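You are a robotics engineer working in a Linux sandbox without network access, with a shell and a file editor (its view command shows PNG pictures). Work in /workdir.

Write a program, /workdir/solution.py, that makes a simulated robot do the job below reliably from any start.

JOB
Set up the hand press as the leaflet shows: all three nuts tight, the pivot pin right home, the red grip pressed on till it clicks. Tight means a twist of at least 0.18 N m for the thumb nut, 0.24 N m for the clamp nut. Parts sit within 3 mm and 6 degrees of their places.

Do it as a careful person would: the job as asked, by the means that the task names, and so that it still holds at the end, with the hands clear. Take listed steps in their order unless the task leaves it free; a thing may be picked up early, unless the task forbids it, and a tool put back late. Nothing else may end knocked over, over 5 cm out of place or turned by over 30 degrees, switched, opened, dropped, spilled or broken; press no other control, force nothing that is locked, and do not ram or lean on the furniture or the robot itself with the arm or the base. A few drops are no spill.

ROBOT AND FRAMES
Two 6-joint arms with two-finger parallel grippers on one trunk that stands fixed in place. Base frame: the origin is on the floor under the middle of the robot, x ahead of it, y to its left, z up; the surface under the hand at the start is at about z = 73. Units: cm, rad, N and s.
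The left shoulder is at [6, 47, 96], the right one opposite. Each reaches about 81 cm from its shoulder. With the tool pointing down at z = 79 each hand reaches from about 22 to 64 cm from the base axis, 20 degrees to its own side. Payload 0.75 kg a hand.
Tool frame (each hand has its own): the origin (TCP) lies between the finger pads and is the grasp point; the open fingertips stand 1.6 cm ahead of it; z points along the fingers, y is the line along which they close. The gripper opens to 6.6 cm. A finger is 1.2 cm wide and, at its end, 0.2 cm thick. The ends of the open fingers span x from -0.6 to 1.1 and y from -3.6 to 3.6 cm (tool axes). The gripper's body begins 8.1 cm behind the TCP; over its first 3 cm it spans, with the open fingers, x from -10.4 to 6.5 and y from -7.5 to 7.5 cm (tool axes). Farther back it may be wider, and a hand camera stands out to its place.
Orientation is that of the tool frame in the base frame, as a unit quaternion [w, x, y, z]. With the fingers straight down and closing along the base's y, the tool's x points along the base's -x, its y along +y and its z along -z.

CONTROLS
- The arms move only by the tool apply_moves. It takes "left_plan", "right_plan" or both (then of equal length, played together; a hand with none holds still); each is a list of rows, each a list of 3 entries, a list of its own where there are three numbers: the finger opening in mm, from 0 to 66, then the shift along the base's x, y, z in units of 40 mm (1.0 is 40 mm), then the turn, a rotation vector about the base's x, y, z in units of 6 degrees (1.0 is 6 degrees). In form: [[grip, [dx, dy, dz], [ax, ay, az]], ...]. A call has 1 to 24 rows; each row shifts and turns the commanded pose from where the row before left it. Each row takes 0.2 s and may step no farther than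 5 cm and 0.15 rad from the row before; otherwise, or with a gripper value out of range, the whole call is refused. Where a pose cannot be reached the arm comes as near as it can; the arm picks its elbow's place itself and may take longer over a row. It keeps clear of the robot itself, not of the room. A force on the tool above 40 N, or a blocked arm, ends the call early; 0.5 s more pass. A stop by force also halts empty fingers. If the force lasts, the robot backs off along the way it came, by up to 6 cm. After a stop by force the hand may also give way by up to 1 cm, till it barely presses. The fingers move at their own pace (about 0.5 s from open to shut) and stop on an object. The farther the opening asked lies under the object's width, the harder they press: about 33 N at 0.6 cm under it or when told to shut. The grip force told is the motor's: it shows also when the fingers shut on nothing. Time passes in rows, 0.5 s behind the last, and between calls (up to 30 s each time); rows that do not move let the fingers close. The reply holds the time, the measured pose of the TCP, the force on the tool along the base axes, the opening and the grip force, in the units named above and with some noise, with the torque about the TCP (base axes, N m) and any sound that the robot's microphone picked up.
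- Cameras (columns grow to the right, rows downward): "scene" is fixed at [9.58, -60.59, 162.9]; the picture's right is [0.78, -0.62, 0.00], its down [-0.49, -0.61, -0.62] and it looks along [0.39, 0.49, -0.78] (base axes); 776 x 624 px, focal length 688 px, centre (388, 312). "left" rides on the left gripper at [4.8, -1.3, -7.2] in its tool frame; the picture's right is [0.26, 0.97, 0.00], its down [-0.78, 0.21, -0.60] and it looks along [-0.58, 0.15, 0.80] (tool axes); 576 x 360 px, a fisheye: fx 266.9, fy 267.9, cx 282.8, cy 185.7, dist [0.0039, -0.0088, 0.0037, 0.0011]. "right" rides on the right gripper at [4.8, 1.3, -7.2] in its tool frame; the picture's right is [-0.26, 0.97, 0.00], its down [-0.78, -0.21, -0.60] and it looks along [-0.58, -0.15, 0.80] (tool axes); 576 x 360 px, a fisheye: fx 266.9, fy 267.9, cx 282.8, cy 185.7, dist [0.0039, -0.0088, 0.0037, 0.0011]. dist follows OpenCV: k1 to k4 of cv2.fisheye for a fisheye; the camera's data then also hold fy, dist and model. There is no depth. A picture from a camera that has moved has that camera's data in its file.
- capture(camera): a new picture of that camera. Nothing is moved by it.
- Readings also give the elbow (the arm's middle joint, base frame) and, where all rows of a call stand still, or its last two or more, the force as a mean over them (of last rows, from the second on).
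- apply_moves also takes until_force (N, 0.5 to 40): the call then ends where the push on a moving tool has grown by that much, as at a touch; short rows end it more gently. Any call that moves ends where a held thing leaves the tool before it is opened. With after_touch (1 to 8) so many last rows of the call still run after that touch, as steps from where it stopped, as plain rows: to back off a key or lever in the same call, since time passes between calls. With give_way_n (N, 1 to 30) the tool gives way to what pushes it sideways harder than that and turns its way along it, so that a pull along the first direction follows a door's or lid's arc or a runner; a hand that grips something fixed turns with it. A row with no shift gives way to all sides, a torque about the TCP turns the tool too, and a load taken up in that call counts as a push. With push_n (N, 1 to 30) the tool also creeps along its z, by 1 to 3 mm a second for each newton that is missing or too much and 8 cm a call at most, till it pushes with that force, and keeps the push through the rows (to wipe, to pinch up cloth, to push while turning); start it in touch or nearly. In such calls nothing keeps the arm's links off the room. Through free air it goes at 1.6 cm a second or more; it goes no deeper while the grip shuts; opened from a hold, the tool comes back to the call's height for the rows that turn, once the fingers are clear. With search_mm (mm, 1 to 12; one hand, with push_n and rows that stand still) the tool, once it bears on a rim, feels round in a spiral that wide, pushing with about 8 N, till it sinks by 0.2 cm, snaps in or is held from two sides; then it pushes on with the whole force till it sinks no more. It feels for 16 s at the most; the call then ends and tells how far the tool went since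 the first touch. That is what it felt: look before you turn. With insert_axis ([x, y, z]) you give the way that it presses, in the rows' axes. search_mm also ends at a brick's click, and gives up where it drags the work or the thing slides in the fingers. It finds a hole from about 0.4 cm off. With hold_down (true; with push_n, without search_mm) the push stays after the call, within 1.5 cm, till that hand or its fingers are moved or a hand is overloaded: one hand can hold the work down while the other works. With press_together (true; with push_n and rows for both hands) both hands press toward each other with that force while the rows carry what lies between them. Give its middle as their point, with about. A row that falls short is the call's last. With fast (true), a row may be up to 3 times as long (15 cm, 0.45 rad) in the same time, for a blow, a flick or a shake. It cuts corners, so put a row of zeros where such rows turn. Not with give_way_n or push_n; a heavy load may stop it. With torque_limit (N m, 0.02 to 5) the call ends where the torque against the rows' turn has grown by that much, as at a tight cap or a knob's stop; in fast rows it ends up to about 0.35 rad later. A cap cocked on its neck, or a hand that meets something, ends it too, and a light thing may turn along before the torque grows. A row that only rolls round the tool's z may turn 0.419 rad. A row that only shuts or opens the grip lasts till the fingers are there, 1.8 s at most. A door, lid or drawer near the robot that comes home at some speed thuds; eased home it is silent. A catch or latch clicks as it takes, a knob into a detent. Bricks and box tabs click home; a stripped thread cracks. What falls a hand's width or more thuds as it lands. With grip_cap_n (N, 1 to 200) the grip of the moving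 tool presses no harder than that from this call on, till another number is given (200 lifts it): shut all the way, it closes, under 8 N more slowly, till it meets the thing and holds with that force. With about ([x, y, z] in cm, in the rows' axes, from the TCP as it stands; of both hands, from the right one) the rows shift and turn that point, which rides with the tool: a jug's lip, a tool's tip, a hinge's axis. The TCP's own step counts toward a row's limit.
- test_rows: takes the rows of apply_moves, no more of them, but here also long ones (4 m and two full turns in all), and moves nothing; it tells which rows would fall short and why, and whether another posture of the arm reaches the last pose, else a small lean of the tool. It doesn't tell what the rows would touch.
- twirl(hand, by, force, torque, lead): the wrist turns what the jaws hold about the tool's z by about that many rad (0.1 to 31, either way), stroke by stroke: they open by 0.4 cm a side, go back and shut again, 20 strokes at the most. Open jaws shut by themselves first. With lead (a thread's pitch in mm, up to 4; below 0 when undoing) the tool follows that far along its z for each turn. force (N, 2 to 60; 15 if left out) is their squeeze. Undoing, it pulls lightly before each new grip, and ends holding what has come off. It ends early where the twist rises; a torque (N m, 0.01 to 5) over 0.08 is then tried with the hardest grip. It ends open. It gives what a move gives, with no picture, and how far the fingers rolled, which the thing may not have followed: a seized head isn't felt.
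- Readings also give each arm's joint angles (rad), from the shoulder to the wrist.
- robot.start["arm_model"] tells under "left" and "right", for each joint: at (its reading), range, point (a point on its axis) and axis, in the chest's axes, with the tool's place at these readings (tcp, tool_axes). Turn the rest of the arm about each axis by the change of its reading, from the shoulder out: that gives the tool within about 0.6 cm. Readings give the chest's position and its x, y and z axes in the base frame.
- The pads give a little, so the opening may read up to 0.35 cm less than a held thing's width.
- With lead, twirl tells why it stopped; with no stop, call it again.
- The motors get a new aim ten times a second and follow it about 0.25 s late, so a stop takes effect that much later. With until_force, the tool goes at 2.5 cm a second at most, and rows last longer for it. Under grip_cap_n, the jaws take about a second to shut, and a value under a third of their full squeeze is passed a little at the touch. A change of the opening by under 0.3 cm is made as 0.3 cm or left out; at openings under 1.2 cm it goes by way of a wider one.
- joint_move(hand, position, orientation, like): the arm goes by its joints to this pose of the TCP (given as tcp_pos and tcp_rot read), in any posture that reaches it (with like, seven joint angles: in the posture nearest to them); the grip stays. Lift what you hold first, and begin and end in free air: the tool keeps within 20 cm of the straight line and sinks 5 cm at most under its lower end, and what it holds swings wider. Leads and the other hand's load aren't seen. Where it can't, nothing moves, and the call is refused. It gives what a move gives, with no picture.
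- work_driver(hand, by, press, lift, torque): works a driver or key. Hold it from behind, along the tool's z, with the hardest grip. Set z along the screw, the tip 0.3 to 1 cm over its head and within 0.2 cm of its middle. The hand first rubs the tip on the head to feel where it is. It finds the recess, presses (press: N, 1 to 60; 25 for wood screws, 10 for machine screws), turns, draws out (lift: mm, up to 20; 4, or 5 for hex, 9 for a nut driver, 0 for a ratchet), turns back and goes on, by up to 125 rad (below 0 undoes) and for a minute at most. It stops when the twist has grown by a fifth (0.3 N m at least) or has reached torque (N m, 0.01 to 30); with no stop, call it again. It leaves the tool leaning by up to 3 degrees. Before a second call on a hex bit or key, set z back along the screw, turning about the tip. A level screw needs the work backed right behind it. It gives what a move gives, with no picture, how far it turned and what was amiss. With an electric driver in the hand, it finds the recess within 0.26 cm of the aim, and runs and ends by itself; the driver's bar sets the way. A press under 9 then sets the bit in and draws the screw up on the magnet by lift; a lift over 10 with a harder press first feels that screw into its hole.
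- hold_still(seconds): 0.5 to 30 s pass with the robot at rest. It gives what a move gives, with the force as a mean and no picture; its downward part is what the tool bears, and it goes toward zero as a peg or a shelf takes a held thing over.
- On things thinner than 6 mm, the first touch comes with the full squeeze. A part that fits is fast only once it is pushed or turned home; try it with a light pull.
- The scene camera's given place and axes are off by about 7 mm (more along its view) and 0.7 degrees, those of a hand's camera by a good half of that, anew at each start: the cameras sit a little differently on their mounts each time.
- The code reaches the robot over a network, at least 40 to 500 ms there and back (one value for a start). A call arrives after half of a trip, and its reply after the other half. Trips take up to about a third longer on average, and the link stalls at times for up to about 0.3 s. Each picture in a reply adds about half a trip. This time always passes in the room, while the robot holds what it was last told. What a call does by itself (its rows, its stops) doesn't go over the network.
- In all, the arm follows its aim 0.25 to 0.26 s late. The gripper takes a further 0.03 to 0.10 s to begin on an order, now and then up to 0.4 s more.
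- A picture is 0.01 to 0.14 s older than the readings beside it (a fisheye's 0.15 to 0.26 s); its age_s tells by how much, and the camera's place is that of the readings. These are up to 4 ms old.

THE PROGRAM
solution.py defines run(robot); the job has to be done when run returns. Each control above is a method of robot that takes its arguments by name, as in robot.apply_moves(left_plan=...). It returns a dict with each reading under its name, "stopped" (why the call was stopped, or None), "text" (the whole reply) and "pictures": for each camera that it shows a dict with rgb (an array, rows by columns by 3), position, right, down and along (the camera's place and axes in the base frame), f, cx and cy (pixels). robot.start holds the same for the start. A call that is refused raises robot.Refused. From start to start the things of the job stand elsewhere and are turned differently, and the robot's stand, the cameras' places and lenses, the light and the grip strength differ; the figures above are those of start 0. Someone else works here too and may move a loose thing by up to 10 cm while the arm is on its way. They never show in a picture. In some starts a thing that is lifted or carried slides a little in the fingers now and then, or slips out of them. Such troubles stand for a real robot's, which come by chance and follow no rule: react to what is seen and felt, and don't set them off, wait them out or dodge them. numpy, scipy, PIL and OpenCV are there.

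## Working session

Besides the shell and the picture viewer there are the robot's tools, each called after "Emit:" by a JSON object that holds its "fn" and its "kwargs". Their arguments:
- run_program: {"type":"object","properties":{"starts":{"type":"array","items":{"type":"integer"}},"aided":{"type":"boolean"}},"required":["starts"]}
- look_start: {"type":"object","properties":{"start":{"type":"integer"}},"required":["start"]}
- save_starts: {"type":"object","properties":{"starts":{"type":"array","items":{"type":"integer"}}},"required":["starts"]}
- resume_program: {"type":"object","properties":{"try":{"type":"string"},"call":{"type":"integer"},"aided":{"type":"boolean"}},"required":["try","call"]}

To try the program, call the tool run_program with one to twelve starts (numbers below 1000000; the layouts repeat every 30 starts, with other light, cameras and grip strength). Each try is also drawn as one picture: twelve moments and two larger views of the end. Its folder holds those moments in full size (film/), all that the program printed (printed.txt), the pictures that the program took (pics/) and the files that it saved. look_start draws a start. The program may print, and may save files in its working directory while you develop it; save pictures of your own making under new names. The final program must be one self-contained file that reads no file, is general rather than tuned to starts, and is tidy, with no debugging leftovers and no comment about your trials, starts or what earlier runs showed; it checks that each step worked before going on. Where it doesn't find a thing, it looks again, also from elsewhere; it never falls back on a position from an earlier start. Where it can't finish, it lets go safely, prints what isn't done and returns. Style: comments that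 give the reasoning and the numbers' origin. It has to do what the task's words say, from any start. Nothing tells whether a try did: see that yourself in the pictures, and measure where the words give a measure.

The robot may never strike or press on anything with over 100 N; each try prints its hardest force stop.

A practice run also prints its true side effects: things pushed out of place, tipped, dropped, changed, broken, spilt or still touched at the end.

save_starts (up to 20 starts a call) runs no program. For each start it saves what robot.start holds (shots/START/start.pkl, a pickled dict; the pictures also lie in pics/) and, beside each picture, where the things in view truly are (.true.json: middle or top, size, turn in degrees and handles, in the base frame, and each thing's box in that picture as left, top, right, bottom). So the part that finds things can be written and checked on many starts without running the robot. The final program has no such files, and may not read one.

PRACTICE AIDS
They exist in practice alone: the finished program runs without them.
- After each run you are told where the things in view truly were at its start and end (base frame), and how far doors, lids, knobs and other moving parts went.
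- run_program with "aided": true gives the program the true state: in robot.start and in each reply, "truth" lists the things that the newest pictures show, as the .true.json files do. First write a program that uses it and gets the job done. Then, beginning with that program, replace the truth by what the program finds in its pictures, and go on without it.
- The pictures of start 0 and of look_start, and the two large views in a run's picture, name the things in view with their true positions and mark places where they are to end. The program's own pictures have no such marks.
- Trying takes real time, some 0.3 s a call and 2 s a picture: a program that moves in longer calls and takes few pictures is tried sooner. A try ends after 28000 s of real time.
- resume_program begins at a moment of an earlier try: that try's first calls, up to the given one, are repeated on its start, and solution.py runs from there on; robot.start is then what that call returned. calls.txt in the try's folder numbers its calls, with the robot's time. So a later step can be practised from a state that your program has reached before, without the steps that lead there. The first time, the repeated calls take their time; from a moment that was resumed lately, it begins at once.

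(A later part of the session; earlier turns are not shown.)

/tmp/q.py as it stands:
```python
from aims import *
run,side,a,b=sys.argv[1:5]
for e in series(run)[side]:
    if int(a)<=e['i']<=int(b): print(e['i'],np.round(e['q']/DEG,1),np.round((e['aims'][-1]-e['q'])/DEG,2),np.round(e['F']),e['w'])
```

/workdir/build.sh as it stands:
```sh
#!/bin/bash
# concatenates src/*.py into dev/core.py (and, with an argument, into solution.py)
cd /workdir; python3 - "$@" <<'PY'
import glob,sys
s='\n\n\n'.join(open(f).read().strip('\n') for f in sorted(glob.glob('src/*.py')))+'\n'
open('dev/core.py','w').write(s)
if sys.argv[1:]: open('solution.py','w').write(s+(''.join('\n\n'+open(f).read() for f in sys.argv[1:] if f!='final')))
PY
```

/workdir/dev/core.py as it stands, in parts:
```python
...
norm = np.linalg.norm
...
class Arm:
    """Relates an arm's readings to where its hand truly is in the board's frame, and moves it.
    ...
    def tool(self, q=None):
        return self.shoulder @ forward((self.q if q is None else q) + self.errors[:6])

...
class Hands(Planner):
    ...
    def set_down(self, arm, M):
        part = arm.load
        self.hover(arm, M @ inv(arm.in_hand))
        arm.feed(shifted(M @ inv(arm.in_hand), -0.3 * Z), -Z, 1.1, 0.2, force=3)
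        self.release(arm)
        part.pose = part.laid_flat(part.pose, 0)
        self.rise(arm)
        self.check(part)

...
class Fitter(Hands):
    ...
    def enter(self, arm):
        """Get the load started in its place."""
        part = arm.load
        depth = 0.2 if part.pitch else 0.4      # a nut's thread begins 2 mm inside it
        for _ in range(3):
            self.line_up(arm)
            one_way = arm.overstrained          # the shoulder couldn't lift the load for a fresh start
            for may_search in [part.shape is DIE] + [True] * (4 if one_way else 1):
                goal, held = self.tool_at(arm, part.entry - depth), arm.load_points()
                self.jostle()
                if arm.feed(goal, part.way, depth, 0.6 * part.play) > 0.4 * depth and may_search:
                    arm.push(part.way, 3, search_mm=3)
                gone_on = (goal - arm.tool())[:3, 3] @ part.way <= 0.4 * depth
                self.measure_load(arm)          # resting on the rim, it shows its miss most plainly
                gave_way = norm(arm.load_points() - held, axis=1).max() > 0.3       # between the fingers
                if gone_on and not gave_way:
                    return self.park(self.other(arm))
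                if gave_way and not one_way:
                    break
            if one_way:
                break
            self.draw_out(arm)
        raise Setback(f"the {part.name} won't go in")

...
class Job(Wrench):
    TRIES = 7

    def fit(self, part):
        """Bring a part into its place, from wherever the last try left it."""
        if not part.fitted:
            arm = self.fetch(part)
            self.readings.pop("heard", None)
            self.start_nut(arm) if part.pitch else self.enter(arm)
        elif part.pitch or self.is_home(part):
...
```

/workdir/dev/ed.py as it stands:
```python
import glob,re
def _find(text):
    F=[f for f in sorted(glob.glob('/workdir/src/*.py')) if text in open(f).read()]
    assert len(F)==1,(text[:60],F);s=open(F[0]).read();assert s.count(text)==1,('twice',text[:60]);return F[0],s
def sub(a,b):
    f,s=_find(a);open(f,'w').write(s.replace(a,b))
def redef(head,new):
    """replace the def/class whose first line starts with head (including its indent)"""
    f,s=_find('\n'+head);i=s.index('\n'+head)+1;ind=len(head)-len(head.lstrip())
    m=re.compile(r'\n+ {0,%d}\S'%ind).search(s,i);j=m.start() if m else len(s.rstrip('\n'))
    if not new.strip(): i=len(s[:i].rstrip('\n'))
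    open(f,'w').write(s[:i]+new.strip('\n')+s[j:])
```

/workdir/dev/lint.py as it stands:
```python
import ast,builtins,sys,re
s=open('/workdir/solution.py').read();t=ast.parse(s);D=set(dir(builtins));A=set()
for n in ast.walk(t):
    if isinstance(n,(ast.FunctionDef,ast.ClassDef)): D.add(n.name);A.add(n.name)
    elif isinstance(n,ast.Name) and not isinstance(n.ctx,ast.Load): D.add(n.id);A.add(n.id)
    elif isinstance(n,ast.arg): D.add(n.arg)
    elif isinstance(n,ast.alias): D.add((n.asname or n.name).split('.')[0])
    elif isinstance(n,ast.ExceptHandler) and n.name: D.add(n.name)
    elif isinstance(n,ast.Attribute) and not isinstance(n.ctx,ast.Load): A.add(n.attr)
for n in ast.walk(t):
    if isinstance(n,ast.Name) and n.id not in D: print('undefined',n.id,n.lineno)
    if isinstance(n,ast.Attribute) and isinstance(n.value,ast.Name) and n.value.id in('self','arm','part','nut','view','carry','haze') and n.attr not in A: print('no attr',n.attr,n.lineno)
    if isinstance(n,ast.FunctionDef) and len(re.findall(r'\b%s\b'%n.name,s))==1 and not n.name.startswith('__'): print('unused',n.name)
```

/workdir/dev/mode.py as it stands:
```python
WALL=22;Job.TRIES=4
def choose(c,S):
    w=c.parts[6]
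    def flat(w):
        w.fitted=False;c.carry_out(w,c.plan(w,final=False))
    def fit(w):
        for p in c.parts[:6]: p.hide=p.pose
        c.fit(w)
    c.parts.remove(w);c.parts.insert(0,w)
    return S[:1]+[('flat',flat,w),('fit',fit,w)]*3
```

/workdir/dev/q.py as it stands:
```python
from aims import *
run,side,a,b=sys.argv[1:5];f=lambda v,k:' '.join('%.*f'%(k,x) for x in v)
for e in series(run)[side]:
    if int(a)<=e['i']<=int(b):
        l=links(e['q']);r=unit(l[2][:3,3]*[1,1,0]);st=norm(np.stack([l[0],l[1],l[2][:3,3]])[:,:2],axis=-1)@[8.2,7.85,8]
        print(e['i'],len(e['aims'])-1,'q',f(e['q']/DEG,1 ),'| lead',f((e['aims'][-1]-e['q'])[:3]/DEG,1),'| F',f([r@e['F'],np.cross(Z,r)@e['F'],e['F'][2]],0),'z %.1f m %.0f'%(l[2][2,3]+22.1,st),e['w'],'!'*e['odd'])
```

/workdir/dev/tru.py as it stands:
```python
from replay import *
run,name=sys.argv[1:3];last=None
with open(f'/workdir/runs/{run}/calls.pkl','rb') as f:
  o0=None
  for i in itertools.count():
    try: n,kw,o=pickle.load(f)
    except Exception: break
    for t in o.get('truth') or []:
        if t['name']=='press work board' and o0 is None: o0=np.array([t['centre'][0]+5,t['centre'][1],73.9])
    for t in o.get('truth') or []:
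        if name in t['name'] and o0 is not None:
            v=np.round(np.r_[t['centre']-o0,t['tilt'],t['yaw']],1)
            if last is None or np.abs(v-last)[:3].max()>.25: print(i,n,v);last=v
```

```bash
cd /workdir; ./st 046 'flat|fit' 178 161 | cut -c1-120 | sed 's/ J3.*//' | grep -v '##.*flat'; ./py tru.py 046_start161 base
```

```text
79 plan washer  left park[-14.0 -2.0 .0] 3.0 tilts [.0 .0]
107 feed 10 [-.6 -.2 .0 3.7 -4.4 3.5]
## 178  fit washer t 294
113 plan   left final 3.0 tilts [36.0 36.0]
137 meas .86 [-.1 -.5 .4 -1.0 .0 3.0]
144 feed 7 [-.3 .2 -.1 1.0 -.5 2.0]
146 meas .84 [.7 .1 1.3 -.1 -.4 -.6]
155 feed 9 [-1.3 -1.6 .5 3.3 -2.7 2.1]
   TEXT 156 went [-.36, .32, -1.39]: it sank
158 meas .69 [1.0 .4 .7 -.2 -.1 .3]
170 exam .75 [-.9 .7 .7] T[.1 .0 0] t0 base [.0 -.2 -.1]
170 plan washer  left park[-14.0 -2.0 .0] 3.0 tilts [36.7 36.0]
197 feed 11 [-1.0 -.3 .0 -.5 -1.2 5.4]
## 178  fit washer t 443
204 plan   left final 3.0 tilts [36.0 36.0]
229 meas .81 [-.3 -.5 .2 2.9 -.4 .0]
238 feed 9 [-.7 -.8 .1 2.2 -2.3 1.9]
240 meas .84 [-1.0 1.2 -1.2 .1 -.1 -.3]
243 feed 3 [-.6 -.4 -.1 .3 -.5 1.6]
245 meas .82 [2.7 .1 3.6 -.3 .1 .0]
249 feed 2 [-.9 -.7 -.1 .7 -1.4 3.1]
255 exam .68 [-.9 .4 .6] T[.1 -.1 0] t0 base [-.1 .1 .5]
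255 plan washer  left park[-14.0 -2.0 .0] 3.0 tilts [36.3 36.0]
281 feed 9 [-.4 -.2 .0 1.6 -2.3 5.4]
## 178  fit washer t 583
287 plan   left final 3.0 tilts [36.0 36.0]
!!! 302 the washer isn't between the fingers. fit>fit>fetch>carry_out>close_on
319 survey 5
319 recognise 0 cpu 4 washer MISSING
386 survey 26
386 recognise 0 cpu 4 washer [-10.0 -4.8 .2] t0 T[.0 .0 .0] t0
386 plan   left final 3.0 tilts [36.0 36.0]
412 meas .84 [.3 -.1 -.2 1.8 -.6 1.0]
419 feed 7 [.0 .1 .1 .7 -.5 2.1]
421 meas .84 [-.6 .8 -.6 0 0 -.1]
437 feed 16 [-1.3 -1.6 .3 3.6 -4.2 1.2]
439 meas .79 [.2 8.5 -.4 .9 -.3 -.8]
444 feed 3 [-2.3 -2.7 .3 5.8 -6.4 2.8]
450 exam .27 [.0 .0 .0] T[11.9 -3.4 -16.8] t180 base [-.1 .4 -.5]
!!! 450 the washer isn't seen in its place. fit>fit>is_home>examine>examine
455 exam .26 [.0 .0 .0] T[11.9 -3.5 -16.8] t180 base [-.1 .3 -.4]
469 survey 5
469 recognise 0 cpu 1 washer [17.4 -3.4 -.7] t0 T[.0 -.1 .0] t180
!!! 469 no hand can get at the washer. fit>fit>fetch>make_way
CRASH  File "solution.py", line 808, in withdraw
    stopped = self.glide(goal, pace)
  File "solution.py", line 804, in glide
    return self.follow(self.solve(nudged(start, np.outer(np.arange(1, count + 1) / count, step))), **options)
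           ~~~~~~~~~~~^^^^^^^^^^^^^^^^^^^^^^^^^^^^^^^^^^^^^^^^^^^^^^^^^^^^^^^^^^^^^^^^^^^^^^^^^^^^^^^^^^^^^^^
  File "solution.py", line 793, in follow
    return self.send(spaced_out(aims, 4.8, .145))
           ~~~~~~~~~^^^^^^^^^^^^^^^^^^^^^^^^^^^^^^
  File "solution.py", line 765, in send
    self.readings.update(self.robot.apply_moves(**{self.side + "_plan": rows}, **options))
                         ~~~~~~~~~~~~~~~~~~~~~~^^^^^^^^^^^^^^^^^^^^^^^^^^^^^^^^^^^^^^^^^^
  File "solution.py", line 2404, in call
    if time.time()-T0>60*WALL: raise RuntimeError('wall limit')
                               ^^^^^^^^^^^^^^^^^^^^^^^^^^^^^^^^
RuntimeError: wall limit

END t 958 cpu 340 MB 348
55 plan washer  left park[-18.0 -6.0 .0] 3.0 tilts [6.0 6.0]
86 feed 10 [-.9 -.4 .1 2.1 -5.8 5.1]
## 161  fit washer t 231
95 plan   left final 3.0 tilts [36.0 36.0]
121 meas .88 [1.4 -.7 2.2 -3.4 .1 2.1]
134 feed 13 [.3 0 .1 1.0 -1.1 .1]
136 meas .84 [0 0 .1 .2 -.3 -.5]
144 exam .73 [-.8 .4 .4] T[0 .0 0] t0 base [.1 -.2 -.1]
144 plan washer  left park[-14.0 -8.0 .0] 3.0 tilts [36.1 36.0]
170 feed 10 [-.5 -.3 -.1 1.6 -3.1 5.8]
## 161  fit washer t 380
180 plan   left final 3.0 tilts [36.0 36.0]
   TEXT 197 
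208 meas .87 [.4 -.2 -.3 -1.0 .2 .1]
224 feed 16 [.3 .2 -.4 .4 .4 .5]
226 meas .82 [.1 -.2 .1 -.1 -.2 -.2]
234 exam .76 [-.8 .7 .5] T[.0 .1 0] t0 base [.0 -.2 -.2]
234 plan washer  left park[-16.0 -8.0 .0] 3.0 tilts [36.4 36.0]
259 feed 8 [-.3 -.2 .1 .8 -1.9 9.3]
## 161  fit washer t 535
269 plan   left final 3.0 tilts [36.0 36.0]
294 meas .82 [.1 -.7 -.1 -1.1 .6 1.6]
311 feed 17 [-.1 -.5 0 2.2 -2.0 .4]
313 meas .84 [.2 16.0 1.0 .2 -.6 -3.2]
323 meas .86 [-.1 .0 .1 -.2 .1 .3]
336 feed 13 [-.1 .1 .4 -.1 .1 -.1]
338 meas .84 [-.1 -.1 .1 -.1 -.1 -.1]
346 exam .74 [-.8 .6 .3] T[.1 .0 0] t0 base [2.3 -3.4 3.8]
!!! 346 The press is set up. 
0 start [  0.    0.    8.6   0.  -90. ]
247 apply_moves [ -0.3   0.4   8.6   0.  -88. ]
```

```bash
cd /workdir && cat > tmp/e2.py <<'E'
from ed import *
sub('''                if gone_on and not gave_way:
''','''                slid_off = norm(np.cross((part.pose - part.goal)[:3, 3], part.way)) > 2 * part.play + 0.15
                if gone_on and not gave_way and not slid_off:
''')
E
PYTHONPATH=dev python3 tmp/e2.py && ./build.sh && ./st 044 'fit head' 151 | cut -c1-130 | head -12;  ./st 044 'fit spacer' 163 166 | cut -c1-130 | head -40; ./py q.py 044_start163 left 211 221; ./py q.py 044_start151 left 897 903
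```

```text
## 151  fit head t 1598
879 plan   left park[3.8 27.8 .0] 3.6 tilts [45.3 48.0]
!!! 901 no free way for the arm. fit>fetch>carry_out>set_down>hover>travel
915 feed 10 [.1 -.4 -.2 -2.2 .3 2.9] J3 50 F [-15.6 1.4 4.4]
921 plan   left final 3.6 tilts [60.0 60.0]
943 meas .74 [-.3 .2 0 .1 .7 .0]
959 feed 16 [.3 -.3 .0 .3 -.3 -.3] J3 68 F [1.0 -4.8 .4]
961 meas .76 [.1 -.1 .1 .3 -.4 -.3]
975 feed 13 [.1 -1.2 .2 1.4 -1.0 3.7] J3 71 F [-4.7 1.6 6.0]
984 exam .78 [-.2 .7 .6] T[.0 0 .0] t1 base [-.2 -2.4 -3.1]
## 163  fit spacer t 443
188 plan  (-12,1.4) left park[-18.0 -5.2 1.6] 3.2 tilts [42.0 42.0]
   TEXT 213 
   TEXT 216 
   TEXT 219 
!!! 221 no free way for the arm. fit>fetch>carry_out>set_down>hover>travel
239 feed 11 [-.5 -.6 .4 2.7 -.2 1.3] J3 143 F [-7.2 5.6 15.2]
246 plan   left final 4.28 tilts [42.0 42.0]
281 meas .67 [-1.8 1.0 -2.1 -.3 .3 .3]
291 feed 10 [.3 -.1 .1 -.6 .6 -.5] J3 66 F [6.3 -4.5 1.8]
293 meas .71 [-.5 1.1 -.5 .3 -.2 0]
311 feed 16 [-.2 -.1 .0 -.6 .9 0] J3 70 F [-6.2 4.0 2.9]
319 exam .86 [-.1 .4 .5] T[-.1 0 0] t180 base [.0 -.1 .2]
## 166  fit spacer t 439
213 plan   left final 4.28 tilts [41.7 54.0]
239 meas .79 [.2 .6 -.5 .1 -.3 -.4]
!!! 239 the spacer sits askew in the fingers. fit>enter>line_up
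254 feed 9 [0 0 .1 1.9 -1.3 3.4] J3 71 F [-12.1 9.4 7.8]
261 plan   left final 4.28 tilts [54.0 54.0]
286 meas .76 [.1 -.1 -.4 -.6 -.6 .4]
291 feed 5 [.2 .3 .2 .0 -.2 .4] J3 48 F [7.7 -6.9 2.0]
293 meas .79 [.0 0 .0 .3 0 -.2]
312 feed 17 [.1 -.1 .3 .2 .7 .3] J3 54 F [-11.5 8.2 3.4]
319 exam .83 [.2 1.1 2.0] T[.0 .1 -.1] t0 base [0 .2 .2]
212 1 q -30.4 58.2 48.3 13.2 34.1 -17.4 | lead 0.1 -1.9 -0.5 | F 13 1 -3 z 9.2 m 1247 3.18 
213 22 q -30.3 58.1 48.6 12.2 34.5 -16.7 | lead -16.6 -30.7 23.7 | F 5 -1 -0 z 8.9 m 1245 3.18 !
215 1 q -30.3 58.1 48.6 12.5 34.6 -17.2 | lead 0.0 -2.0 -0.4 | F 12 -1 -3 z 8.9 m 1244 3.18 
216 22 q -30.3 57.6 49.3 11.8 34.7 -17.0 | lead -16.5 -30.2 23.1 | F 6 -1 -1 z 9.0 m 1241 3.18 !
218 1 q -30.3 57.6 49.3 11.9 35.0 -16.9 | lead 0.0 -2.0 -0.4 | F 11 -0 -2 z 8.9 m 1240 3.18 
219 22 q -30.3 57.0 49.7 11.4 35.4 -16.8 | lead -16.5 -29.8 23.0 | F 4 -1 -1 z 9.3 m 1238 3.18 !
221 1 q -30.3 56.9 50.0 11.6 35.4 -17.1 | lead 0.0 -1.8 -0.7 | F 11 -1 -2 z 9.3 m 1236 3.18 
897 1 q -17.8 59.1 55.4 -47.7 42.1 -109.2 | lead 0.2 -0.6 0.2 | F -4 -0 4 z 5.6 m 1209 5.97 
898 1 q -17.8 59.2 55.5 -47.9 41.8 -108.8 | lead 0.2 -0.4 0.1 | F 1 -0 5 z 5.5 m 1209 5.97 
899 1 q -17.8 59.4 55.3 -47.8 42.0 -109.0 | lead 0.2 -0.6 0.2 | F -9 -2 4 z 5.3 m 1210 5.97 
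900 2 q -17.8 59.5 55.4 -48.2 41.8 -108.7 | lead 0.2 -0.7 0.1 | F -7 -1 4 z 5.2 m 1210 3.57 
901 7 q -17.9 59.7 51.4 -44.5 44.6 -113.3 | lead 0.1 -6.0 -0.8 | F 14 2 -19 z 6.9 m 1222 3.57 
902 1 q -17.9 59.6 50.4 -43.7 45.5 -114.2 | lead -0.0 -2.2 -1.0 | F -19 -3 -4 z 7.5 m 1224 3.57 
```

```bash
cd /workdir && cat > tmp/e2.py <<'E'
from ed import *
sub('''        part = arm.load
        part.pose, arm.load = arm.tool() @ arm.in_hand, None
''','''        part = arm.load
        if not arm.laden:       # a stall was then down to a weight that isn't reckoned with
            arm.strength = Arm.strength
        part.pose, arm.load = arm.tool() @ arm.in_hand, None
''')
sub("    TRIES = 7","    TRIES = 10")
E
PYTHONPATH=dev python3 tmp/e2.py && ./build.sh && time ./dry 4 10 20 28 | cut -c1-260; printf 'WALL=125;Job.TRIES=7\ndef choose(c,S): return S\n' > dev/mode.py; ./dbg && ./py lint.py | tail -n +5; df -h /workdir | tail -1; du -sh runs
```

```text
4 t1199 cpu70 column  25s|l22|l8|r20|r8|l8|l14|l7
28 t1275 cpu91 column  21s|spacer l(-12,1.4)L 30s|l22|l8|r20|r8|l8|l14|l7
10 t1176 cpu72 column  24s|l22|l8|r20|r8|l8|l14|l7
20 t1257 cpu62 column  19s|l21|l8|r22|r8|l8|head lR 9s|r14|r7
undefined choose 2511
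/dev/vda        252G   11G   71G  13% /
8.9G	runs
real	3m33.676s
user	5m7.549s
sys	0m3.380s
```

Emit:
{"fn": "run_program", "kwargs": {"starts": [184,190,194,197,199,200,201,203,206,207,208,209], "aided": true}}

```text
start 184: the program ran to its end; ended at 2997 s after 1739 calls; force stops 0; side effects: none; picture: runs/047_start184/film.png
truly, at the start (base frame, cm): lower die middle [29.1, -30.6, 75.1], turned -149.0 degrees; guide fence middle [31.5, -2.2, 74.5], turned 153.0 degrees; square spacer middle [54.1, 33.1, 76.6], turned 132.0 degrees; press head middle [54.4, 15.8, 78.2], turned -104.0 degrees; thick washer middle [34.5, 18.5, 74.9], turned -90.0 degrees; return spring middle [59.2, -30.1, 75.0], turned 68.0 degrees; press ram middle [50.8, -18.0, 78.5], turned 167.0 degrees; press lever middle [53.3, -21.8, 77.6], turned -85.0 degrees; pivot pin middle [34.5, -26.1, 75.5], turned -44.0 degrees; thumb nut middle [38.5, 13.5, 74.5], turned -73.0 degrees; thumb nut middle [40.4, -9.3, 74.5], turned 56.0 degrees; clamp nut middle [36.0, 36.5, 74.9], turned -154.0 degrees; lever grip middle [45.1, -22.3, 77.1], turned 67.0 degrees; press work board middle [45.5, 2.5, 75.4], turned -90.0 degrees; press base middle [50.5, 2.5, 82.5], turned -90.0 degrees
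truly, at the end (base frame, cm): lower die middle [45.7, 2.5, 76.0], turned 23.0 degrees; guide fence middle [49.3, 2.4, 76.5], turned 90.0 degrees; square spacer middle [56.2, 2.4, 78.6], turned 179.0 degrees; press head middle [50.9, 2.4, 85.7], turned -91.0 degrees; thick washer middle [56.3, 2.4, 90.0], turned -120.0 degrees; return spring middle [45.7, 2.6, 85.3], turned 93.0 degrees; press ram middle [45.7, 2.5, 83.0], turned 135.0 degrees; press lever middle [47.3, 2.5, 91.3], turned -92.0 degrees; pivot pin middle [50.4, 2.0, 88.5], turned 5.0 degrees; thumb nut middle [49.2, -2.5, 77.7], turned -126.0 degrees; thumb nut middle [49.3, 7.5, 77.7], turned 48.0 degrees; clamp nut middle [56.2, 2.4, 91.2], turned -57.0 degrees; lever grip middle [43.8, 2.6, 94.3], turned 50.0 degrees
Setback: the pivot pin sits askew in the fingers.
The press is set up.

start 190: the program ran to its end; ended at 2911 s after 1643 calls; force stops 0; side effects: none; picture: runs/047_start190/film.png
truly, at the start (base frame, cm): lower die middle [38.2, -9.4, 75.1], turned 123.0 degrees; guide fence middle [32.9, 7.8, 74.5], turned -38.0 degrees; square spacer middle [54.3, 14.6, 76.6], turned -12.0 degrees; press head middle [57.8, 31.8, 78.2], turned -97.0 degrees; thick washer middle [34.5, 18.5, 74.9], turned -90.0 degrees; return spring middle [52.0, -9.7, 75.0], turned -90.0 degrees; press ram middle [51.0, -35.7, 78.5], turned -136.0 degrees; press lever middle [53.3, -21.8, 77.6], turned -85.0 degrees; pivot pin middle [34.5, -26.1, 75.5], turned -44.0 degrees; thumb nut middle [49.1, 14.9, 74.5], turned 85.0 degrees; thumb nut middle [43.1, -9.8, 74.5], turned -109.0 degrees; clamp nut middle [29.0, 27.9, 74.9], turned -59.0 degrees; lever grip middle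 [44.1, -24.3, 77.1], turned 44.0 degrees; press work board middle [45.5, 2.5, 75.4], turned -90.0 degrees; press base middle [50.5, 2.5, 82.5], turned -90.0 degrees
truly, at the end (base frame, cm): lower die middle [45.5, 2.5, 76.0], turned 165.0 degrees; guide fence middle [49.1, 2.4, 76.5], turned -91.0 degrees; square spacer middle [56.0, 2.4, 78.6], turned -1.0 degrees; press head middle [50.7, 2.4, 85.7], turned -91.0 degrees; thick washer middle [56.0, 2.3, 90.0], turned 34.0 degrees; return spring middle [45.6, 2.6, 85.3], turned -95.0 degrees; press ram middle [45.6, 2.6, 83.0], turned -81.0 degrees; press lever middle [47.0, 2.6, 91.3], turned -93.0 degrees; pivot pin middle [50.2, 2.0, 88.5], turned 9.0 degrees; thumb nut middle [49.2, 7.5, 77.7], turned 16.0 degrees; thumb nut middle [49.0, -2.5, 77.7], turned -144.0 degrees; clamp nut middle [56.0, 2.4, 91.2], turned 52.0 degrees; lever grip middle [43.6, 2.8, 94.3], turned 24.0 degrees
The press is set up.

start 194: the program ran to its end; ended at 3069 s after 1749 calls; force stops 0; side effects: none; picture: runs/047_start194/film.png
truly, at the start (base frame, cm): lower die middle [35.0, 13.8, 75.1], turned -46.0 degrees; guide fence middle [36.6, -1.3, 74.5], turned -76.0 degrees; square spacer middle [57.6, 18.8, 76.6], turned 7.0 degrees; press head middle [54.4, 32.9, 78.2], turned -132.0 degrees; thick washer middle [34.5, 18.5, 74.9], turned -90.0 degrees; return spring middle [62.2, -32.7, 75.0], turned 30.0 degrees; press ram middle [51.1, -32.2, 78.5], turned -57.0 degrees; press lever middle [53.3, -21.8, 77.6], turned -85.0 degrees; pivot pin middle [34.5, -26.1, 75.5], turned -44.0 degrees; thumb nut middle [50.5, 19.8, 74.5], turned 72.0 degrees; thumb nut middle [46.9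, -12.6, 74.5], turned 152.0 degrees; clamp nut middle [42.5, 35.6, 74.9], turned 155.0 degrees; lever grip middle [48.5, -17.3, 77.1], turned 62.0 degrees; press work board middle [45.5, 2.5, 75.4], turned -90.0 degrees; press base middle [50.5, 2.5, 82.5], turned -90.0 degrees
truly, at the end (base frame, cm): lower die middle [45.6, 2.6, 76.0], turned -9.0 degrees; guide fence middle [49.1, 2.6, 76.5], turned -90.0 degrees; square spacer middle [56.1, 2.6, 78.6], turned 0.0 degrees; press head middle [50.8, 2.7, 85.7], turned -91.0 degrees; thick washer middle [56.2, 2.6, 90.0], turned -89.0 degrees; return spring middle [45.7, 2.8, 85.3], turned 44.0 degrees; press ram middle [45.7, 2.8, 83.0], turned -80.0 degrees; press lever middle [47.2, 2.8, 91.3], turned -92.0 degrees; pivot pin middle [50.4, 2.2, 88.5], turned 1.0 degrees; thumb nut middle [49.2, 7.6, 77.7], turned -14.0 degrees; thumb nut middle [49.2, -2.4, 77.7], turned -111.0 degrees; clamp nut middle [56.1, 2.6, 91.2], turned 83.0 degrees; lever grip middle [43.7, 2.9, 94.3], turned 45.0 degrees
Setback: the left thumb nut is no longer where it was.
The press is set up.

start 197: the program ran to its end; ended at 657 s after 199 calls; force stops 0; side effects: none; picture: runs/047_start197/film.png
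truly, at the start (base frame, cm): lower die middle [31.8, -0.9, 75.1], turned 154.0 degrees; guide fence middle [30.9, 9.7, 74.5], turned 51.0 degrees; square spacer middle [56.9, 13.8, 76.6], turned 43.0 degrees; press head middle [57.1, 30.6, 78.2], turned -71.0 degrees; thick washer middle [34.5, 18.5, 74.9], turned -90.0 degrees; return spring middle [59.7, -33.7, 75.0], turned -18.0 degrees; press ram middle [51.1, -30.1, 78.5], turned -171.0 degrees; press lever middle [53.3, -21.8, 77.6], turned -85.0 degrees; pivot pin middle [34.5, -26.1, 75.5], turned -43.0 degrees; thumb nut middle [49.0, 17.8, 74.5], turned 173.0 degrees; thumb nut middle [37.7, -13.2, 74.5], turned 159.0 degrees; clamp nut middle [29.7, 27.0, 74.9], turned 141.0 degrees; lever grip middle [40.3, -20.7, 77.1], turned 108.0 degrees; press work board middle [45.5, 2.5, 75.4], turned -90.0 degrees; press base middle [50.5, 2.5, 82.5], turned -90.0 degrees
truly, at the end (base frame, cm): lower die middle [38.3, -7.6, 75.1], turned -64.0 degrees; guide fence middle [49.2, 2.4, 76.5], turned 90.0 degrees; square spacer middle [56.9, 13.8, 76.6], turned 43.0 degrees; press head middle [57.1, 30.6, 78.2], turned -71.0 degrees; thick washer middle [34.5, 18.5, 74.9], turned -90.0 degrees; return spring middle [59.7, -33.7, 75.0], turned -18.0 degrees; press ram middle [51.1, -30.1, 78.5], turned -171.0 degrees; press lever middle [53.3, -21.8, 77.6], turned -85.0 degrees; pivot pin middle [34.5, -26.2, 75.5], turned -36.0 degrees; thumb nut middle [49.0, 17.8, 74.5], turned 173.0 degrees; thumb nut middle [37.7, -13.2, 74.5], turned 159.0 degrees; clamp nut middle [29.7, 27.0, 74.9], turned 141.0 degrees; lever grip middle [40.3, -20.7, 77.1], turned 108.0 degrees
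Setback: the die is no longer where it was.
Setback: no hand can get at the die.
Setback: no hand can get at the die.
Setback: no hand can get at the die.
Setback: no hand can get at the die.
Setback: no hand can get at the die.
Setback: no hand can get at the die.
Not done: fit the die; fit the spacer; fit the left thumb nut; fit the right thumb nut; tighten the left thumb nut again; fit the head; fit the washer; fit the clamp nut; fit the spring; fit the ram; fit the lever; fit the pivot pin; fit the red grip.

start 199: the program ran to its end; ended at 3108 s after 1678 calls; force stops 0; side effects: none; picture: runs/047_start199/film.png
truly, at the start (base frame, cm): lower die middle [29.9, -28.2, 75.1], turned 125.0 degrees; guide fence middle [33.4, 6.0, 74.5], turned -57.0 degrees; square spacer middle [65.3, 10.9, 75.7], turned 113.0 degrees; press head middle [55.3, 34.3, 78.2], turned 142.0 degrees; thick washer middle [34.5, 18.5, 74.9], turned -90.0 degrees; return spring middle [65.3, 16.9, 74.1], turned -54.0 degrees; press ram middle [63.0, -13.1, 77.6], turned -87.0 degrees; press lever middle [53.3, -21.8, 77.6], turned -85.0 degrees; pivot pin middle [34.5, -26.1, 75.5], turned -41.0 degrees; thumb nut middle [43.0, 21.1, 74.5], turned -155.0 degrees; thumb nut middle [37.9, -16.3, 74.5], turned -166.0 degrees; clamp nut middle [35.4, 27.2, 74.9], turned 46.0 degrees; lever grip middle [45.3, -24.5, 77.1], turned -138.0 degrees; press work board middle [45.5, 2.5, 75.4], turned -90.0 degrees; press base middle [50.5, 2.5, 82.5], turned -90.0 degrees
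truly, at the end (base frame, cm): lower die middle [45.6, 2.5, 76.0], turned -70.0 degrees; guide fence middle [49.2, 2.5, 76.5], turned -91.0 degrees; square spacer middle [56.1, 2.4, 78.6], turned 92.0 degrees; press head middle [50.8, 2.4, 85.7], turned -91.0 degrees; thick washer middle [56.1, 2.3, 90.0], turned 20.0 degrees; return spring middle [45.6, 2.5, 85.3], turned -74.0 degrees; press ram middle [45.6, 2.5, 83.0], turned -92.0 degrees; press lever middle [47.2, 2.5, 91.3], turned -92.0 degrees; pivot pin middle [50.3, 1.9, 88.5], turned 7.0 degrees; thumb nut middle [49.2, 7.4, 77.7], turned 125.0 degrees; thumb nut middle [49.1, -2.6, 77.7], turned -166.0 degrees; clamp nut middle [56.1, 2.4, 91.2], turned 147.0 degrees; lever grip middle [43.7, 2.6, 94.3], turned -92.0 degrees
The press is set up.

start 200: the program ran to its end; ended at 2952 s after 1747 calls; force stops 0; side effects: none; picture: runs/047_start200/film.png
truly, at the start (base frame, cm): lower die middle [43.9, -22.3, 75.1], turned 101.0 degrees; guide fence middle [29.4, -21.8, 74.5], turned -73.0 degrees; square spacer middle [53.9, -20.8, 76.6], turned 26.0 degrees; press head middle [58.3, 25.2, 78.2], turned 61.0 degrees; thick washer middle [34.5, 13.5, 74.9], turned -90.0 degrees; return spring middle [65.0, -33.9, 74.0], turned 88.0 degrees; press ram middle [60.8, -20.1, 78.5], turned 80.0 degrees; press lever middle [53.3, -26.8, 77.6], turned -85.0 degrees; pivot pin middle [34.5, -31.1, 75.5], turned -44.0 degrees; thumb nut middle [46.6, 11.3, 74.5], turned 3.0 degrees; thumb nut middle [37.6, -14.4, 74.5], turned 15.0 degrees; clamp nut middle [29.3, 28.9, 74.9], turned -44.0 degrees; lever grip middle [41.6, -28.7, 77.1], turned 17.0 degrees; press base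 middle [50.5, -2.5, 82.5], turned -90.0 degrees; press work board middle [45.5, -2.5, 75.4], turned -90.0 degrees
truly, at the end (base frame, cm): lower die middle [45.7, -2.4, 76.0], turned 71.0 degrees; guide fence middle [49.3, -2.4, 76.5], turned 90.0 degrees; square spacer middle [56.1, -2.4, 78.6], turned 90.0 degrees; press head middle [50.8, -2.3, 85.7], turned -91.0 degrees; thick washer middle [56.2, -2.4, 90.0], turned -162.0 degrees; return spring middle [45.7, -2.1, 85.3], turned -68.0 degrees; press ram middle [45.7, -2.1, 83.0], turned 91.0 degrees; press lever middle [47.2, -2.2, 91.3], turned -92.0 degrees; pivot pin middle [50.4, -2.7, 88.5], turned 1.0 degrees; thumb nut middle [49.2, -7.3, 77.7], turned 38.0 degrees; thumb nut middle [49.2, 2.7, 77.7], turned -14.0 degrees; clamp nut middle [56.1, -2.3, 91.2], turned -53.0 degrees; lever grip middle [43.8, -2.1, 94.3], turned 82.0 degrees
The press is set up.

start 201: the program ran to its end; ended at 3074 s after 1635 calls; force stops 1, the hardest at 40 N; side effects: none; picture: runs/047_start201/film.png
truly, at the start (base frame, cm): lower die middle [41.4, -35.4, 75.1], turned -20.0 degrees; guide fence middle [33.3, -11.8, 74.5], turned -111.0 degrees; square spacer middle [52.6, -13.6, 76.6], turned -14.0 degrees; press head middle [52.3, 25.9, 78.2], turned 105.0 degrees; thick washer middle [34.5, 13.5, 74.9], turned -90.0 degrees; return spring middle [53.2, -41.5, 75.0], turned 52.0 degrees; press ram middle [54.3, -31.1, 78.5], turned 105.0 degrees; press lever middle [53.3, -26.8, 77.6], turned -85.0 degrees; pivot pin middle [34.5, -31.1, 75.5], turned -34.0 degrees; thumb nut middle [43.8, 16.3, 74.5], turned 87.0 degrees; thumb nut middle [45.3, -16.7, 74.5],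 turned 91.0 degrees; clamp nut middle [27.6, 20.8, 74.5], turned -95.0 degrees; lever grip middle [45.8, -29.6, 77.1], turned -172.0 degrees; press work board middle [45.5, -2.5, 75.4], turned -90.0 degrees; press base middle [50.5, -2.5, 82.5], turned -90.0 degrees
truly, at the end (base frame, cm): lower die middle [45.6, -2.3, 76.0], turned 125.0 degrees; guide fence middle [49.2, -2.4, 76.5], turned 89.0 degrees; square spacer middle [56.0, -2.3, 78.6], turned 0.0 degrees; press head middle [50.7, -2.2, 85.7], turned -90.0 degrees; thick washer middle [56.1, -2.3, 90.0], turned -152.0 degrees; return spring middle [45.6, -2.1, 85.3], turned 56.0 degrees; press ram middle [45.6, -2.1, 83.0], turned 131.0 degrees; press lever middle [47.2, -2.1, 91.3], turned -92.0 degrees; pivot pin middle [50.3, -2.7, 88.5], turned 11.0 degrees; thumb nut middle [49.2, -7.3, 77.7], turned 17.0 degrees; thumb nut middle [49.2, 2.7, 77.7], turned 89.0 degrees; clamp nut middle [56.1, -2.3, 91.2], turned -26.0 degrees; lever grip middle [43.7, -2.0, 94.3], turned -179.0 degrees; leaflet middle [77.7, -31.9, 86.3], turned -95.0 degrees
Setback: the left thumb nut is no longer where it was.
The press is set up.

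start 203: the program ran to its end; ended at 3193 s after 1523 calls; force stops 0; side effects: none; picture: runs/047_start203/film.png
truly, at the start (base frame, cm): lower die middle [42.6, -22.5, 75.1], turned -164.0 degrees; guide fence middle [24.5, -31.0, 74.5], turned -103.0 degrees; square spacer middle [60.0, 15.8, 75.7], turned -17.0 degrees; press head middle [49.8, 30.9, 78.2], turned 80.0 degrees; thick washer middle [29.5, 13.5, 74.9], turned -90.0 degrees; return spring middle [57.0, -13.5, 75.0], turned -120.0 degrees; press ram middle [58.1, -26.8, 77.6], turned 37.0 degrees; press lever middle [48.3, -26.8, 77.6], turned -85.0 degrees; pivot pin middle [29.5, -31.1, 75.5], turned -44.0 degrees; thumb nut middle [39.6, 7.9, 74.5], turned 125.0 degrees; thumb nut middle [37.5, -12.6, 74.5], turned -46.0 degrees; clamp nut middle [33.8, 20.6, 74.9], turned -15.0 degrees; lever grip middle [40.0, -29.7, 77.1], turned 52.0 degrees; press base middle [45.5, -2.5, 82.5], turned -90.0 degrees; press work board middle [40.5, -2.5, 75.4], turned -90.0 degrees; leaflet middle [74.6, -24.7, 86.3], turned -98.0 degrees
truly, at the end (base frame, cm): lower die middle [40.4, -2.4, 76.0], turned -140.0 degrees; guide fence middle [44.1, -2.4, 76.5], turned 89.0 degrees; square spacer middle [51.0, -2.5, 78.6], turned 0.0 degrees; press head middle [45.6, -2.4, 85.7], turned -91.0 degrees; thick washer middle [51.0, -2.5, 90.0], turned -116.0 degrees; return spring middle [40.5, -2.3, 85.3], turned -115.0 degrees; press ram middle [40.5, -2.3, 83.0], turned 41.0 degrees; press lever middle [42.1, -2.4, 91.3], turned -91.0 degrees; pivot pin middle [45.2, -2.9, 88.5], turned 7.0 degrees; thumb nut middle [44.0, -7.4, 77.7], turned 151.0 degrees; thumb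 nut middle [44.1, 2.6, 77.7], turned -58.0 degrees; clamp nut middle [51.0, -2.4, 91.2], turned -76.0 degrees; lever grip middle [38.6, -2.3, 94.3], turned 48.0 degrees; leaflet middle [74.6, -24.7, 86.3], turned -98.0 degrees
Setback: the left thumb nut is no longer where it was.
The press is set up.

start 206: the program ran to its end; ended at 3545 s after 2262 calls; force stops 0; side effects: none; picture: runs/047_start206/film.png
truly, at the start (base frame, cm): lower die middle [44.2, -0.4, 75.1], turned 5.0 degrees; guide fence middle [39.1, 6.6, 74.5], turned 94.0 degrees; square spacer middle [66.6, 23.8, 76.6], turned 131.0 degrees; press head middle [55.2, 26.9, 78.2], turned -94.0 degrees; thick washer middle [39.5, 18.5, 74.9], turned -90.0 degrees; return spring middle [56.8, 16.9, 75.0], turned -154.0 degrees; press ram middle [65.3, -32.3, 78.5], turned 139.0 degrees; press lever middle [58.3, -21.8, 77.6], turned -85.0 degrees; pivot pin middle [39.5, -26.1, 75.5], turned -44.0 degrees; thumb nut middle [44.4, 19.8, 74.5], turned -144.0 degrees; thumb nut middle [45.8, -20.2, 74.5], turned -46.0 degrees; clamp nut middle [37.9, 32.8, 74.9], turned 1.0 degrees; lever grip middle [43.5, -24.9, 77.1], turned 18.0 degrees; press work board middle [50.5, 2.5, 75.4], turned -90.0 degrees; press base middle [55.5, 2.5, 82.5], turned -90.0 degrees
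truly, at the end (base frame, cm): lower die middle [50.7, 2.5, 76.0], turned 15.0 degrees; guide fence middle [54.3, 2.4, 76.5], turned 89.0 degrees; square spacer middle [61.2, 2.4, 78.6], turned 89.0 degrees; press head middle [55.9, 2.5, 85.7], turned -91.0 degrees; thick washer middle [61.2, 2.4, 90.0], turned -145.0 degrees; return spring middle [50.7, 2.6, 85.3], turned -164.0 degrees; press ram middle [50.8, 2.6, 83.0], turned 123.0 degrees; press lever middle [52.3, 2.6, 91.3], turned -92.0 degrees; pivot pin middle [55.4, 2.0, 88.5], turned 7.0 degrees; thumb nut middle [54.3, 7.5, 77.7], turned 128.0 degrees; thumb nut middle [54.2, -2.5, 77.7], turned 51.0 degrees; clamp nut middle [61.2, 2.4, 91.2], turned -134.0 degrees; lever grip middle [48.8, 2.7, 94.3], turned -23.0 degrees
The press is set up.

start 207: the program ran to its end; ended at 3417 s after 1886 calls; force stops 0; side effects: none; picture: runs/047_start207/film.png
truly, at the start (base frame, cm): lower die middle [28.9, -39.1, 75.1], turned 71.0 degrees; guide fence middle [37.2, -11.4, 74.5], turned -68.0 degrees; square spacer middle [61.0, 12.0, 76.6], turned 70.0 degrees; press head middle [55.0, 25.9, 78.2], turned 100.0 degrees; thick washer middle [34.5, 8.5, 74.9], turned -90.0 degrees; return spring middle [51.1, -46.3, 75.0], turned 111.0 degrees; press ram middle [57.4, -44.2, 78.5], turned 162.0 degrees; press lever middle [53.3, -31.8, 77.6], turned -85.0 degrees; pivot pin middle [34.5, -36.1, 75.5], turned -44.0 degrees; thumb nut middle [37.1, -0.6, 74.5], turned -52.0 degrees; thumb nut middle [49.0, -24.0, 74.5], turned -80.0 degrees; clamp nut middle [31.6, 14.1, 74.9], turned 156.0 degrees; lever grip middle [39.2, -30.2, 77.1], turned 149.0 degrees; press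 work board middle [45.5, -7.5, 75.4], turned -90.0 degrees; press base middle [50.5, -7.5, 82.5], turned -90.0 degrees
truly, at the end (base frame, cm): lower die middle [45.6, -7.2, 76.0], turned -146.0 degrees; guide fence middle [49.2, -7.4, 76.5], turned 90.0 degrees; square spacer middle [56.1, -7.3, 78.6], turned 1.0 degrees; press head middle [50.8, -7.2, 85.7], turned -90.0 degrees; thick washer middle [56.1, -7.3, 90.0], turned -101.0 degrees; return spring middle [45.6, -7.1, 85.3], turned 110.0 degrees; press ram middle [45.7, -7.1, 83.0], turned 155.0 degrees; press lever middle [47.2, -7.1, 91.3], turned -92.0 degrees; pivot pin middle [50.4, -7.7, 88.5], turned 6.0 degrees; thumb nut middle [49.2, -2.3, 77.7], turned -109.0 degrees; thumb nut middle [49.2, -12.3, 77.7], turned -121.0 degrees; clamp nut middle [56.1, -7.3, 91.2], turned 65.0 degrees; lever grip middle [43.8, -7.0, 94.3], turned -163.0 degrees; leaflet middle [76.6, -33.0, 86.3], turned -88.0 degrees; tape measure middle [47.3, 70.8, 74.0], turned 130.0 degrees
Setback: no place to look from.
Setback: no place to look from.
The press is set up.

start 208: the program ran to its end; ended at 2927 s after 1700 calls; force stops 0; side effects: none; picture: runs/047_start208/film.png
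truly, at the start (base frame, cm): lower die middle [43.9, -32.2, 75.1], turned 23.0 degrees; guide fence middle [32.2, -5.5, 74.5], turned 156.0 degrees; square spacer middle [67.7, 15.1, 74.6], turned -72.0 degrees; press head middle [53.4, 29.1, 78.2], turned -31.0 degrees; thick washer middle [34.5, 18.5, 74.9], turned -90.0 degrees; return spring middle [63.8, -25.2, 74.1], turned -132.0 degrees; press ram middle [57.9, -16.2, 78.5], turned 108.0 degrees; press lever middle [53.3, -21.8, 77.6], turned -85.0 degrees; pivot pin middle [34.5, -26.1, 75.5], turned -42.0 degrees; thumb nut middle [49.3, 14.0, 74.5], turned 59.0 degrees; thumb nut middle [41.4, -18.3, 74.5], turned 95.0 degrees; clamp nut middle [39.1, 31.1, 74.9], turned 23.0 degrees; lever grip middle [45.0, -23.2, 77.1], turned -94.0 degrees; press work board middle [45.5, 2.5, 75.4], turned -90.0 degrees; press base middle [50.5, 2.5, 82.5], turned -90.0 degrees
truly, at the end (base frame, cm): lower die middle [45.6, 2.6, 76.0], turned -165.0 degrees; guide fence middle [49.1, 2.5, 76.5], turned 89.0 degrees; square spacer middle [56.0, 2.5, 78.6], turned -90.0 degrees; press head middle [50.7, 2.5, 85.7], turned -91.0 degrees; thick washer middle [56.1, 2.5, 90.0], turned 22.0 degrees; return spring middle [45.5, 2.6, 85.3], turned -100.0 degrees; press ram middle [45.6, 2.6, 83.0], turned 115.0 degrees; press lever middle [47.1, 2.6, 91.3], turned -91.0 degrees; pivot pin middle [50.3, 2.0, 88.5], turned 4.0 degrees; thumb nut middle [49.2, 7.6, 77.7], turned -14.0 degrees; thumb nut middle [49.1, -2.4, 77.7], turned 86.0 degrees; clamp nut middle [56.0, 2.5, 91.2], turned 129.0 degrees; lever grip middle [43.7, 2.6, 94.3], turned -99.0 degrees
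The press is set up.

start 209: the program ran to its end; ended at 3595 s after 1834 calls; force stops 0; side effects: none; picture: runs/047_start209/film.png
truly, at the start (base frame, cm): lower die middle [30.8, 3.7, 75.1], turned 58.0 degrees; guide fence middle [47.9, -22.7, 74.5], turned -116.0 degrees; square spacer middle [51.0, 10.4, 76.6], turned 147.0 degrees; press head middle [54.0, 23.4, 78.2], turned -7.0 degrees; thick washer middle [34.5, 8.5, 74.9], turned -90.0 degrees; return spring middle [59.5, -25.7, 75.0], turned 26.0 degrees; press ram middle [57.5, -36.6, 78.5], turned 83.0 degrees; press lever middle [53.3, -31.8, 77.6], turned -85.0 degrees; pivot pin middle [34.5, -36.1, 75.5], turned -44.0 degrees; thumb nut middle [38.1, -1.0, 74.5], turned 90.0 degrees; thumb nut middle [37.7, -19.0, 74.5], turned -103.0 degrees; clamp nut middle [35.2, 22.9, 74.9], turned -48.0 degrees; lever grip middle [38.4, -26.4, 77.1], turned -100.0 degrees; press base middle [50.5, -7.5, 82.5], turned -90.0 degrees; press work board middle [45.5, -7.5, 75.4], turned -90.0 degrees; leaflet middle [79.7, -34.7, 86.3], turned -77.0 degrees
truly, at the end (base frame, cm): lower die middle [45.7, -7.3, 76.0], turned -13.0 degrees; guide fence middle [49.2, -7.3, 76.5], turned -90.0 degrees; square spacer middle [56.1, -7.4, 78.6], turned 87.0 degrees; press head middle [50.8, -7.3, 85.7], turned -91.0 degrees; return spring middle [45.7, -7.2, 85.3], turned 9.0 degrees; press ram middle [45.7, -7.2, 83.0], turned 86.0 degrees; press lever middle [47.2, -7.1, 91.3], turned -92.0 degrees; pivot pin middle [50.4, -7.7, 88.5], turned 3.0 degrees; thumb nut middle [49.3, -2.3, 77.7], turned 16.0 degrees; thumb nut middle [49.2, -12.3, 77.7], turned -174.0 degrees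; clamp nut middle [56.1, -7.4, 91.2], turned -170.0 degrees; lever grip middle [43.8, -7.0, 94.3], turned -97.0 degrees
Setback: the left thumb nut sits askew in the fingers.
The press is set up.
```

```bash
cd /workdir; cp -r src bak/src_run047; ./build.sh final; cp solution.py bak/solution_run047.py; ./build.sh; ./st 047 'fit die' 197 | cut -c1-150 | head -14; grep -h -B2 '!!! .*Setback' runs/047_start{184,207,209}/log.txt | cut -c1-150; grep -B1 '40 N (' runs/047_start201/log.txt | cut -c1-120; grep -c 'left the tool' runs/047_*/log.txt | tr '\n' ' ' | sed 's/runs.047_start//g;s/.log.txt//g'
```

```text
## 197  fit die t 218
104 plan   left final 2.58 tilts [12.0 12.0]
!!! 106 the die is no longer where it was. fit>fetch>carry_out>close_on>confirm
117 survey 4
117 recognise 0 cpu 2 die [-12.2 -10.1 1.2] t180 T[.0 0 0] t180
!!! 117 no hand can get at the die. fit>fetch>make_way
128 survey 4
128 recognise 0 cpu 2 die [-12.2 -10.1 1.2] t180 T[.0 0 0] t180
!!! 128 no hand can get at the die. fit>fetch>make_way
143 survey 4
143 recognise 0 cpu 2 die [-12.2 -10.1 1.3] t180 T[.0 0 -.1] t180
!!! 143 no hand can get at the die. fit>fetch>make_way
155 survey 4
155 recognise 0 cpu 2 die [-12.2 -10.1 1.3] t180 T[.0 0 -.1] t180
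1580 measured 0.83 0.81 part 0.83 [-0.3 5.5 -0.6 4.7 0.8 3.2]
1595 measured 0.85 0.82 part 0.76 [0.9 0.9 1.3 0.5 -1.4 0.6]
!!! 1595 Setback: the pivot pin sits askew in the fingers. fit>enter>line_up
--
===== fit die t 320 cpu 110
121 plan   right final 2.58 tilts [6.0 6.0] cpu 1
!!! 139 Setback: no place to look from. fit>enter>line_up>watch>face
149 feed 8 [0.0 0.1 -0.0 -0.8 -0.2 3.1] J3 84 F [-0.6 -0.3 11.7]
155 plan   right final 2.58 tilts [6.0 6.0] cpu 1
!!! 171 Setback: no place to look from. fit>enter>line_up>watch>face
--
247 plan   right final 2.45 tilts [18.0 18.0] cpu 2
267 measured 0.90 0.79 part 0.81 [0.7 0.6 -0.2 0.3 -0.4 -0.4]
!!! 267 Setback: the left thumb nut sits askew in the fingers. screw_on>fit>start_nut>enter>line_up
1069 measured 0.87 0.88 part 0.69 [-1.4 4.0 -1.1 0.6 -0.1 -0.1]
   TEXT 1075 stops so far: 1, the hardest at 40 N | stopped in row 1 (left hand): the force on the tool passed its limit
184:1 190:1 194:2 197:0 199:1 200:1 201:0 203:1 206:0 207:1 208:0 209:0 
```

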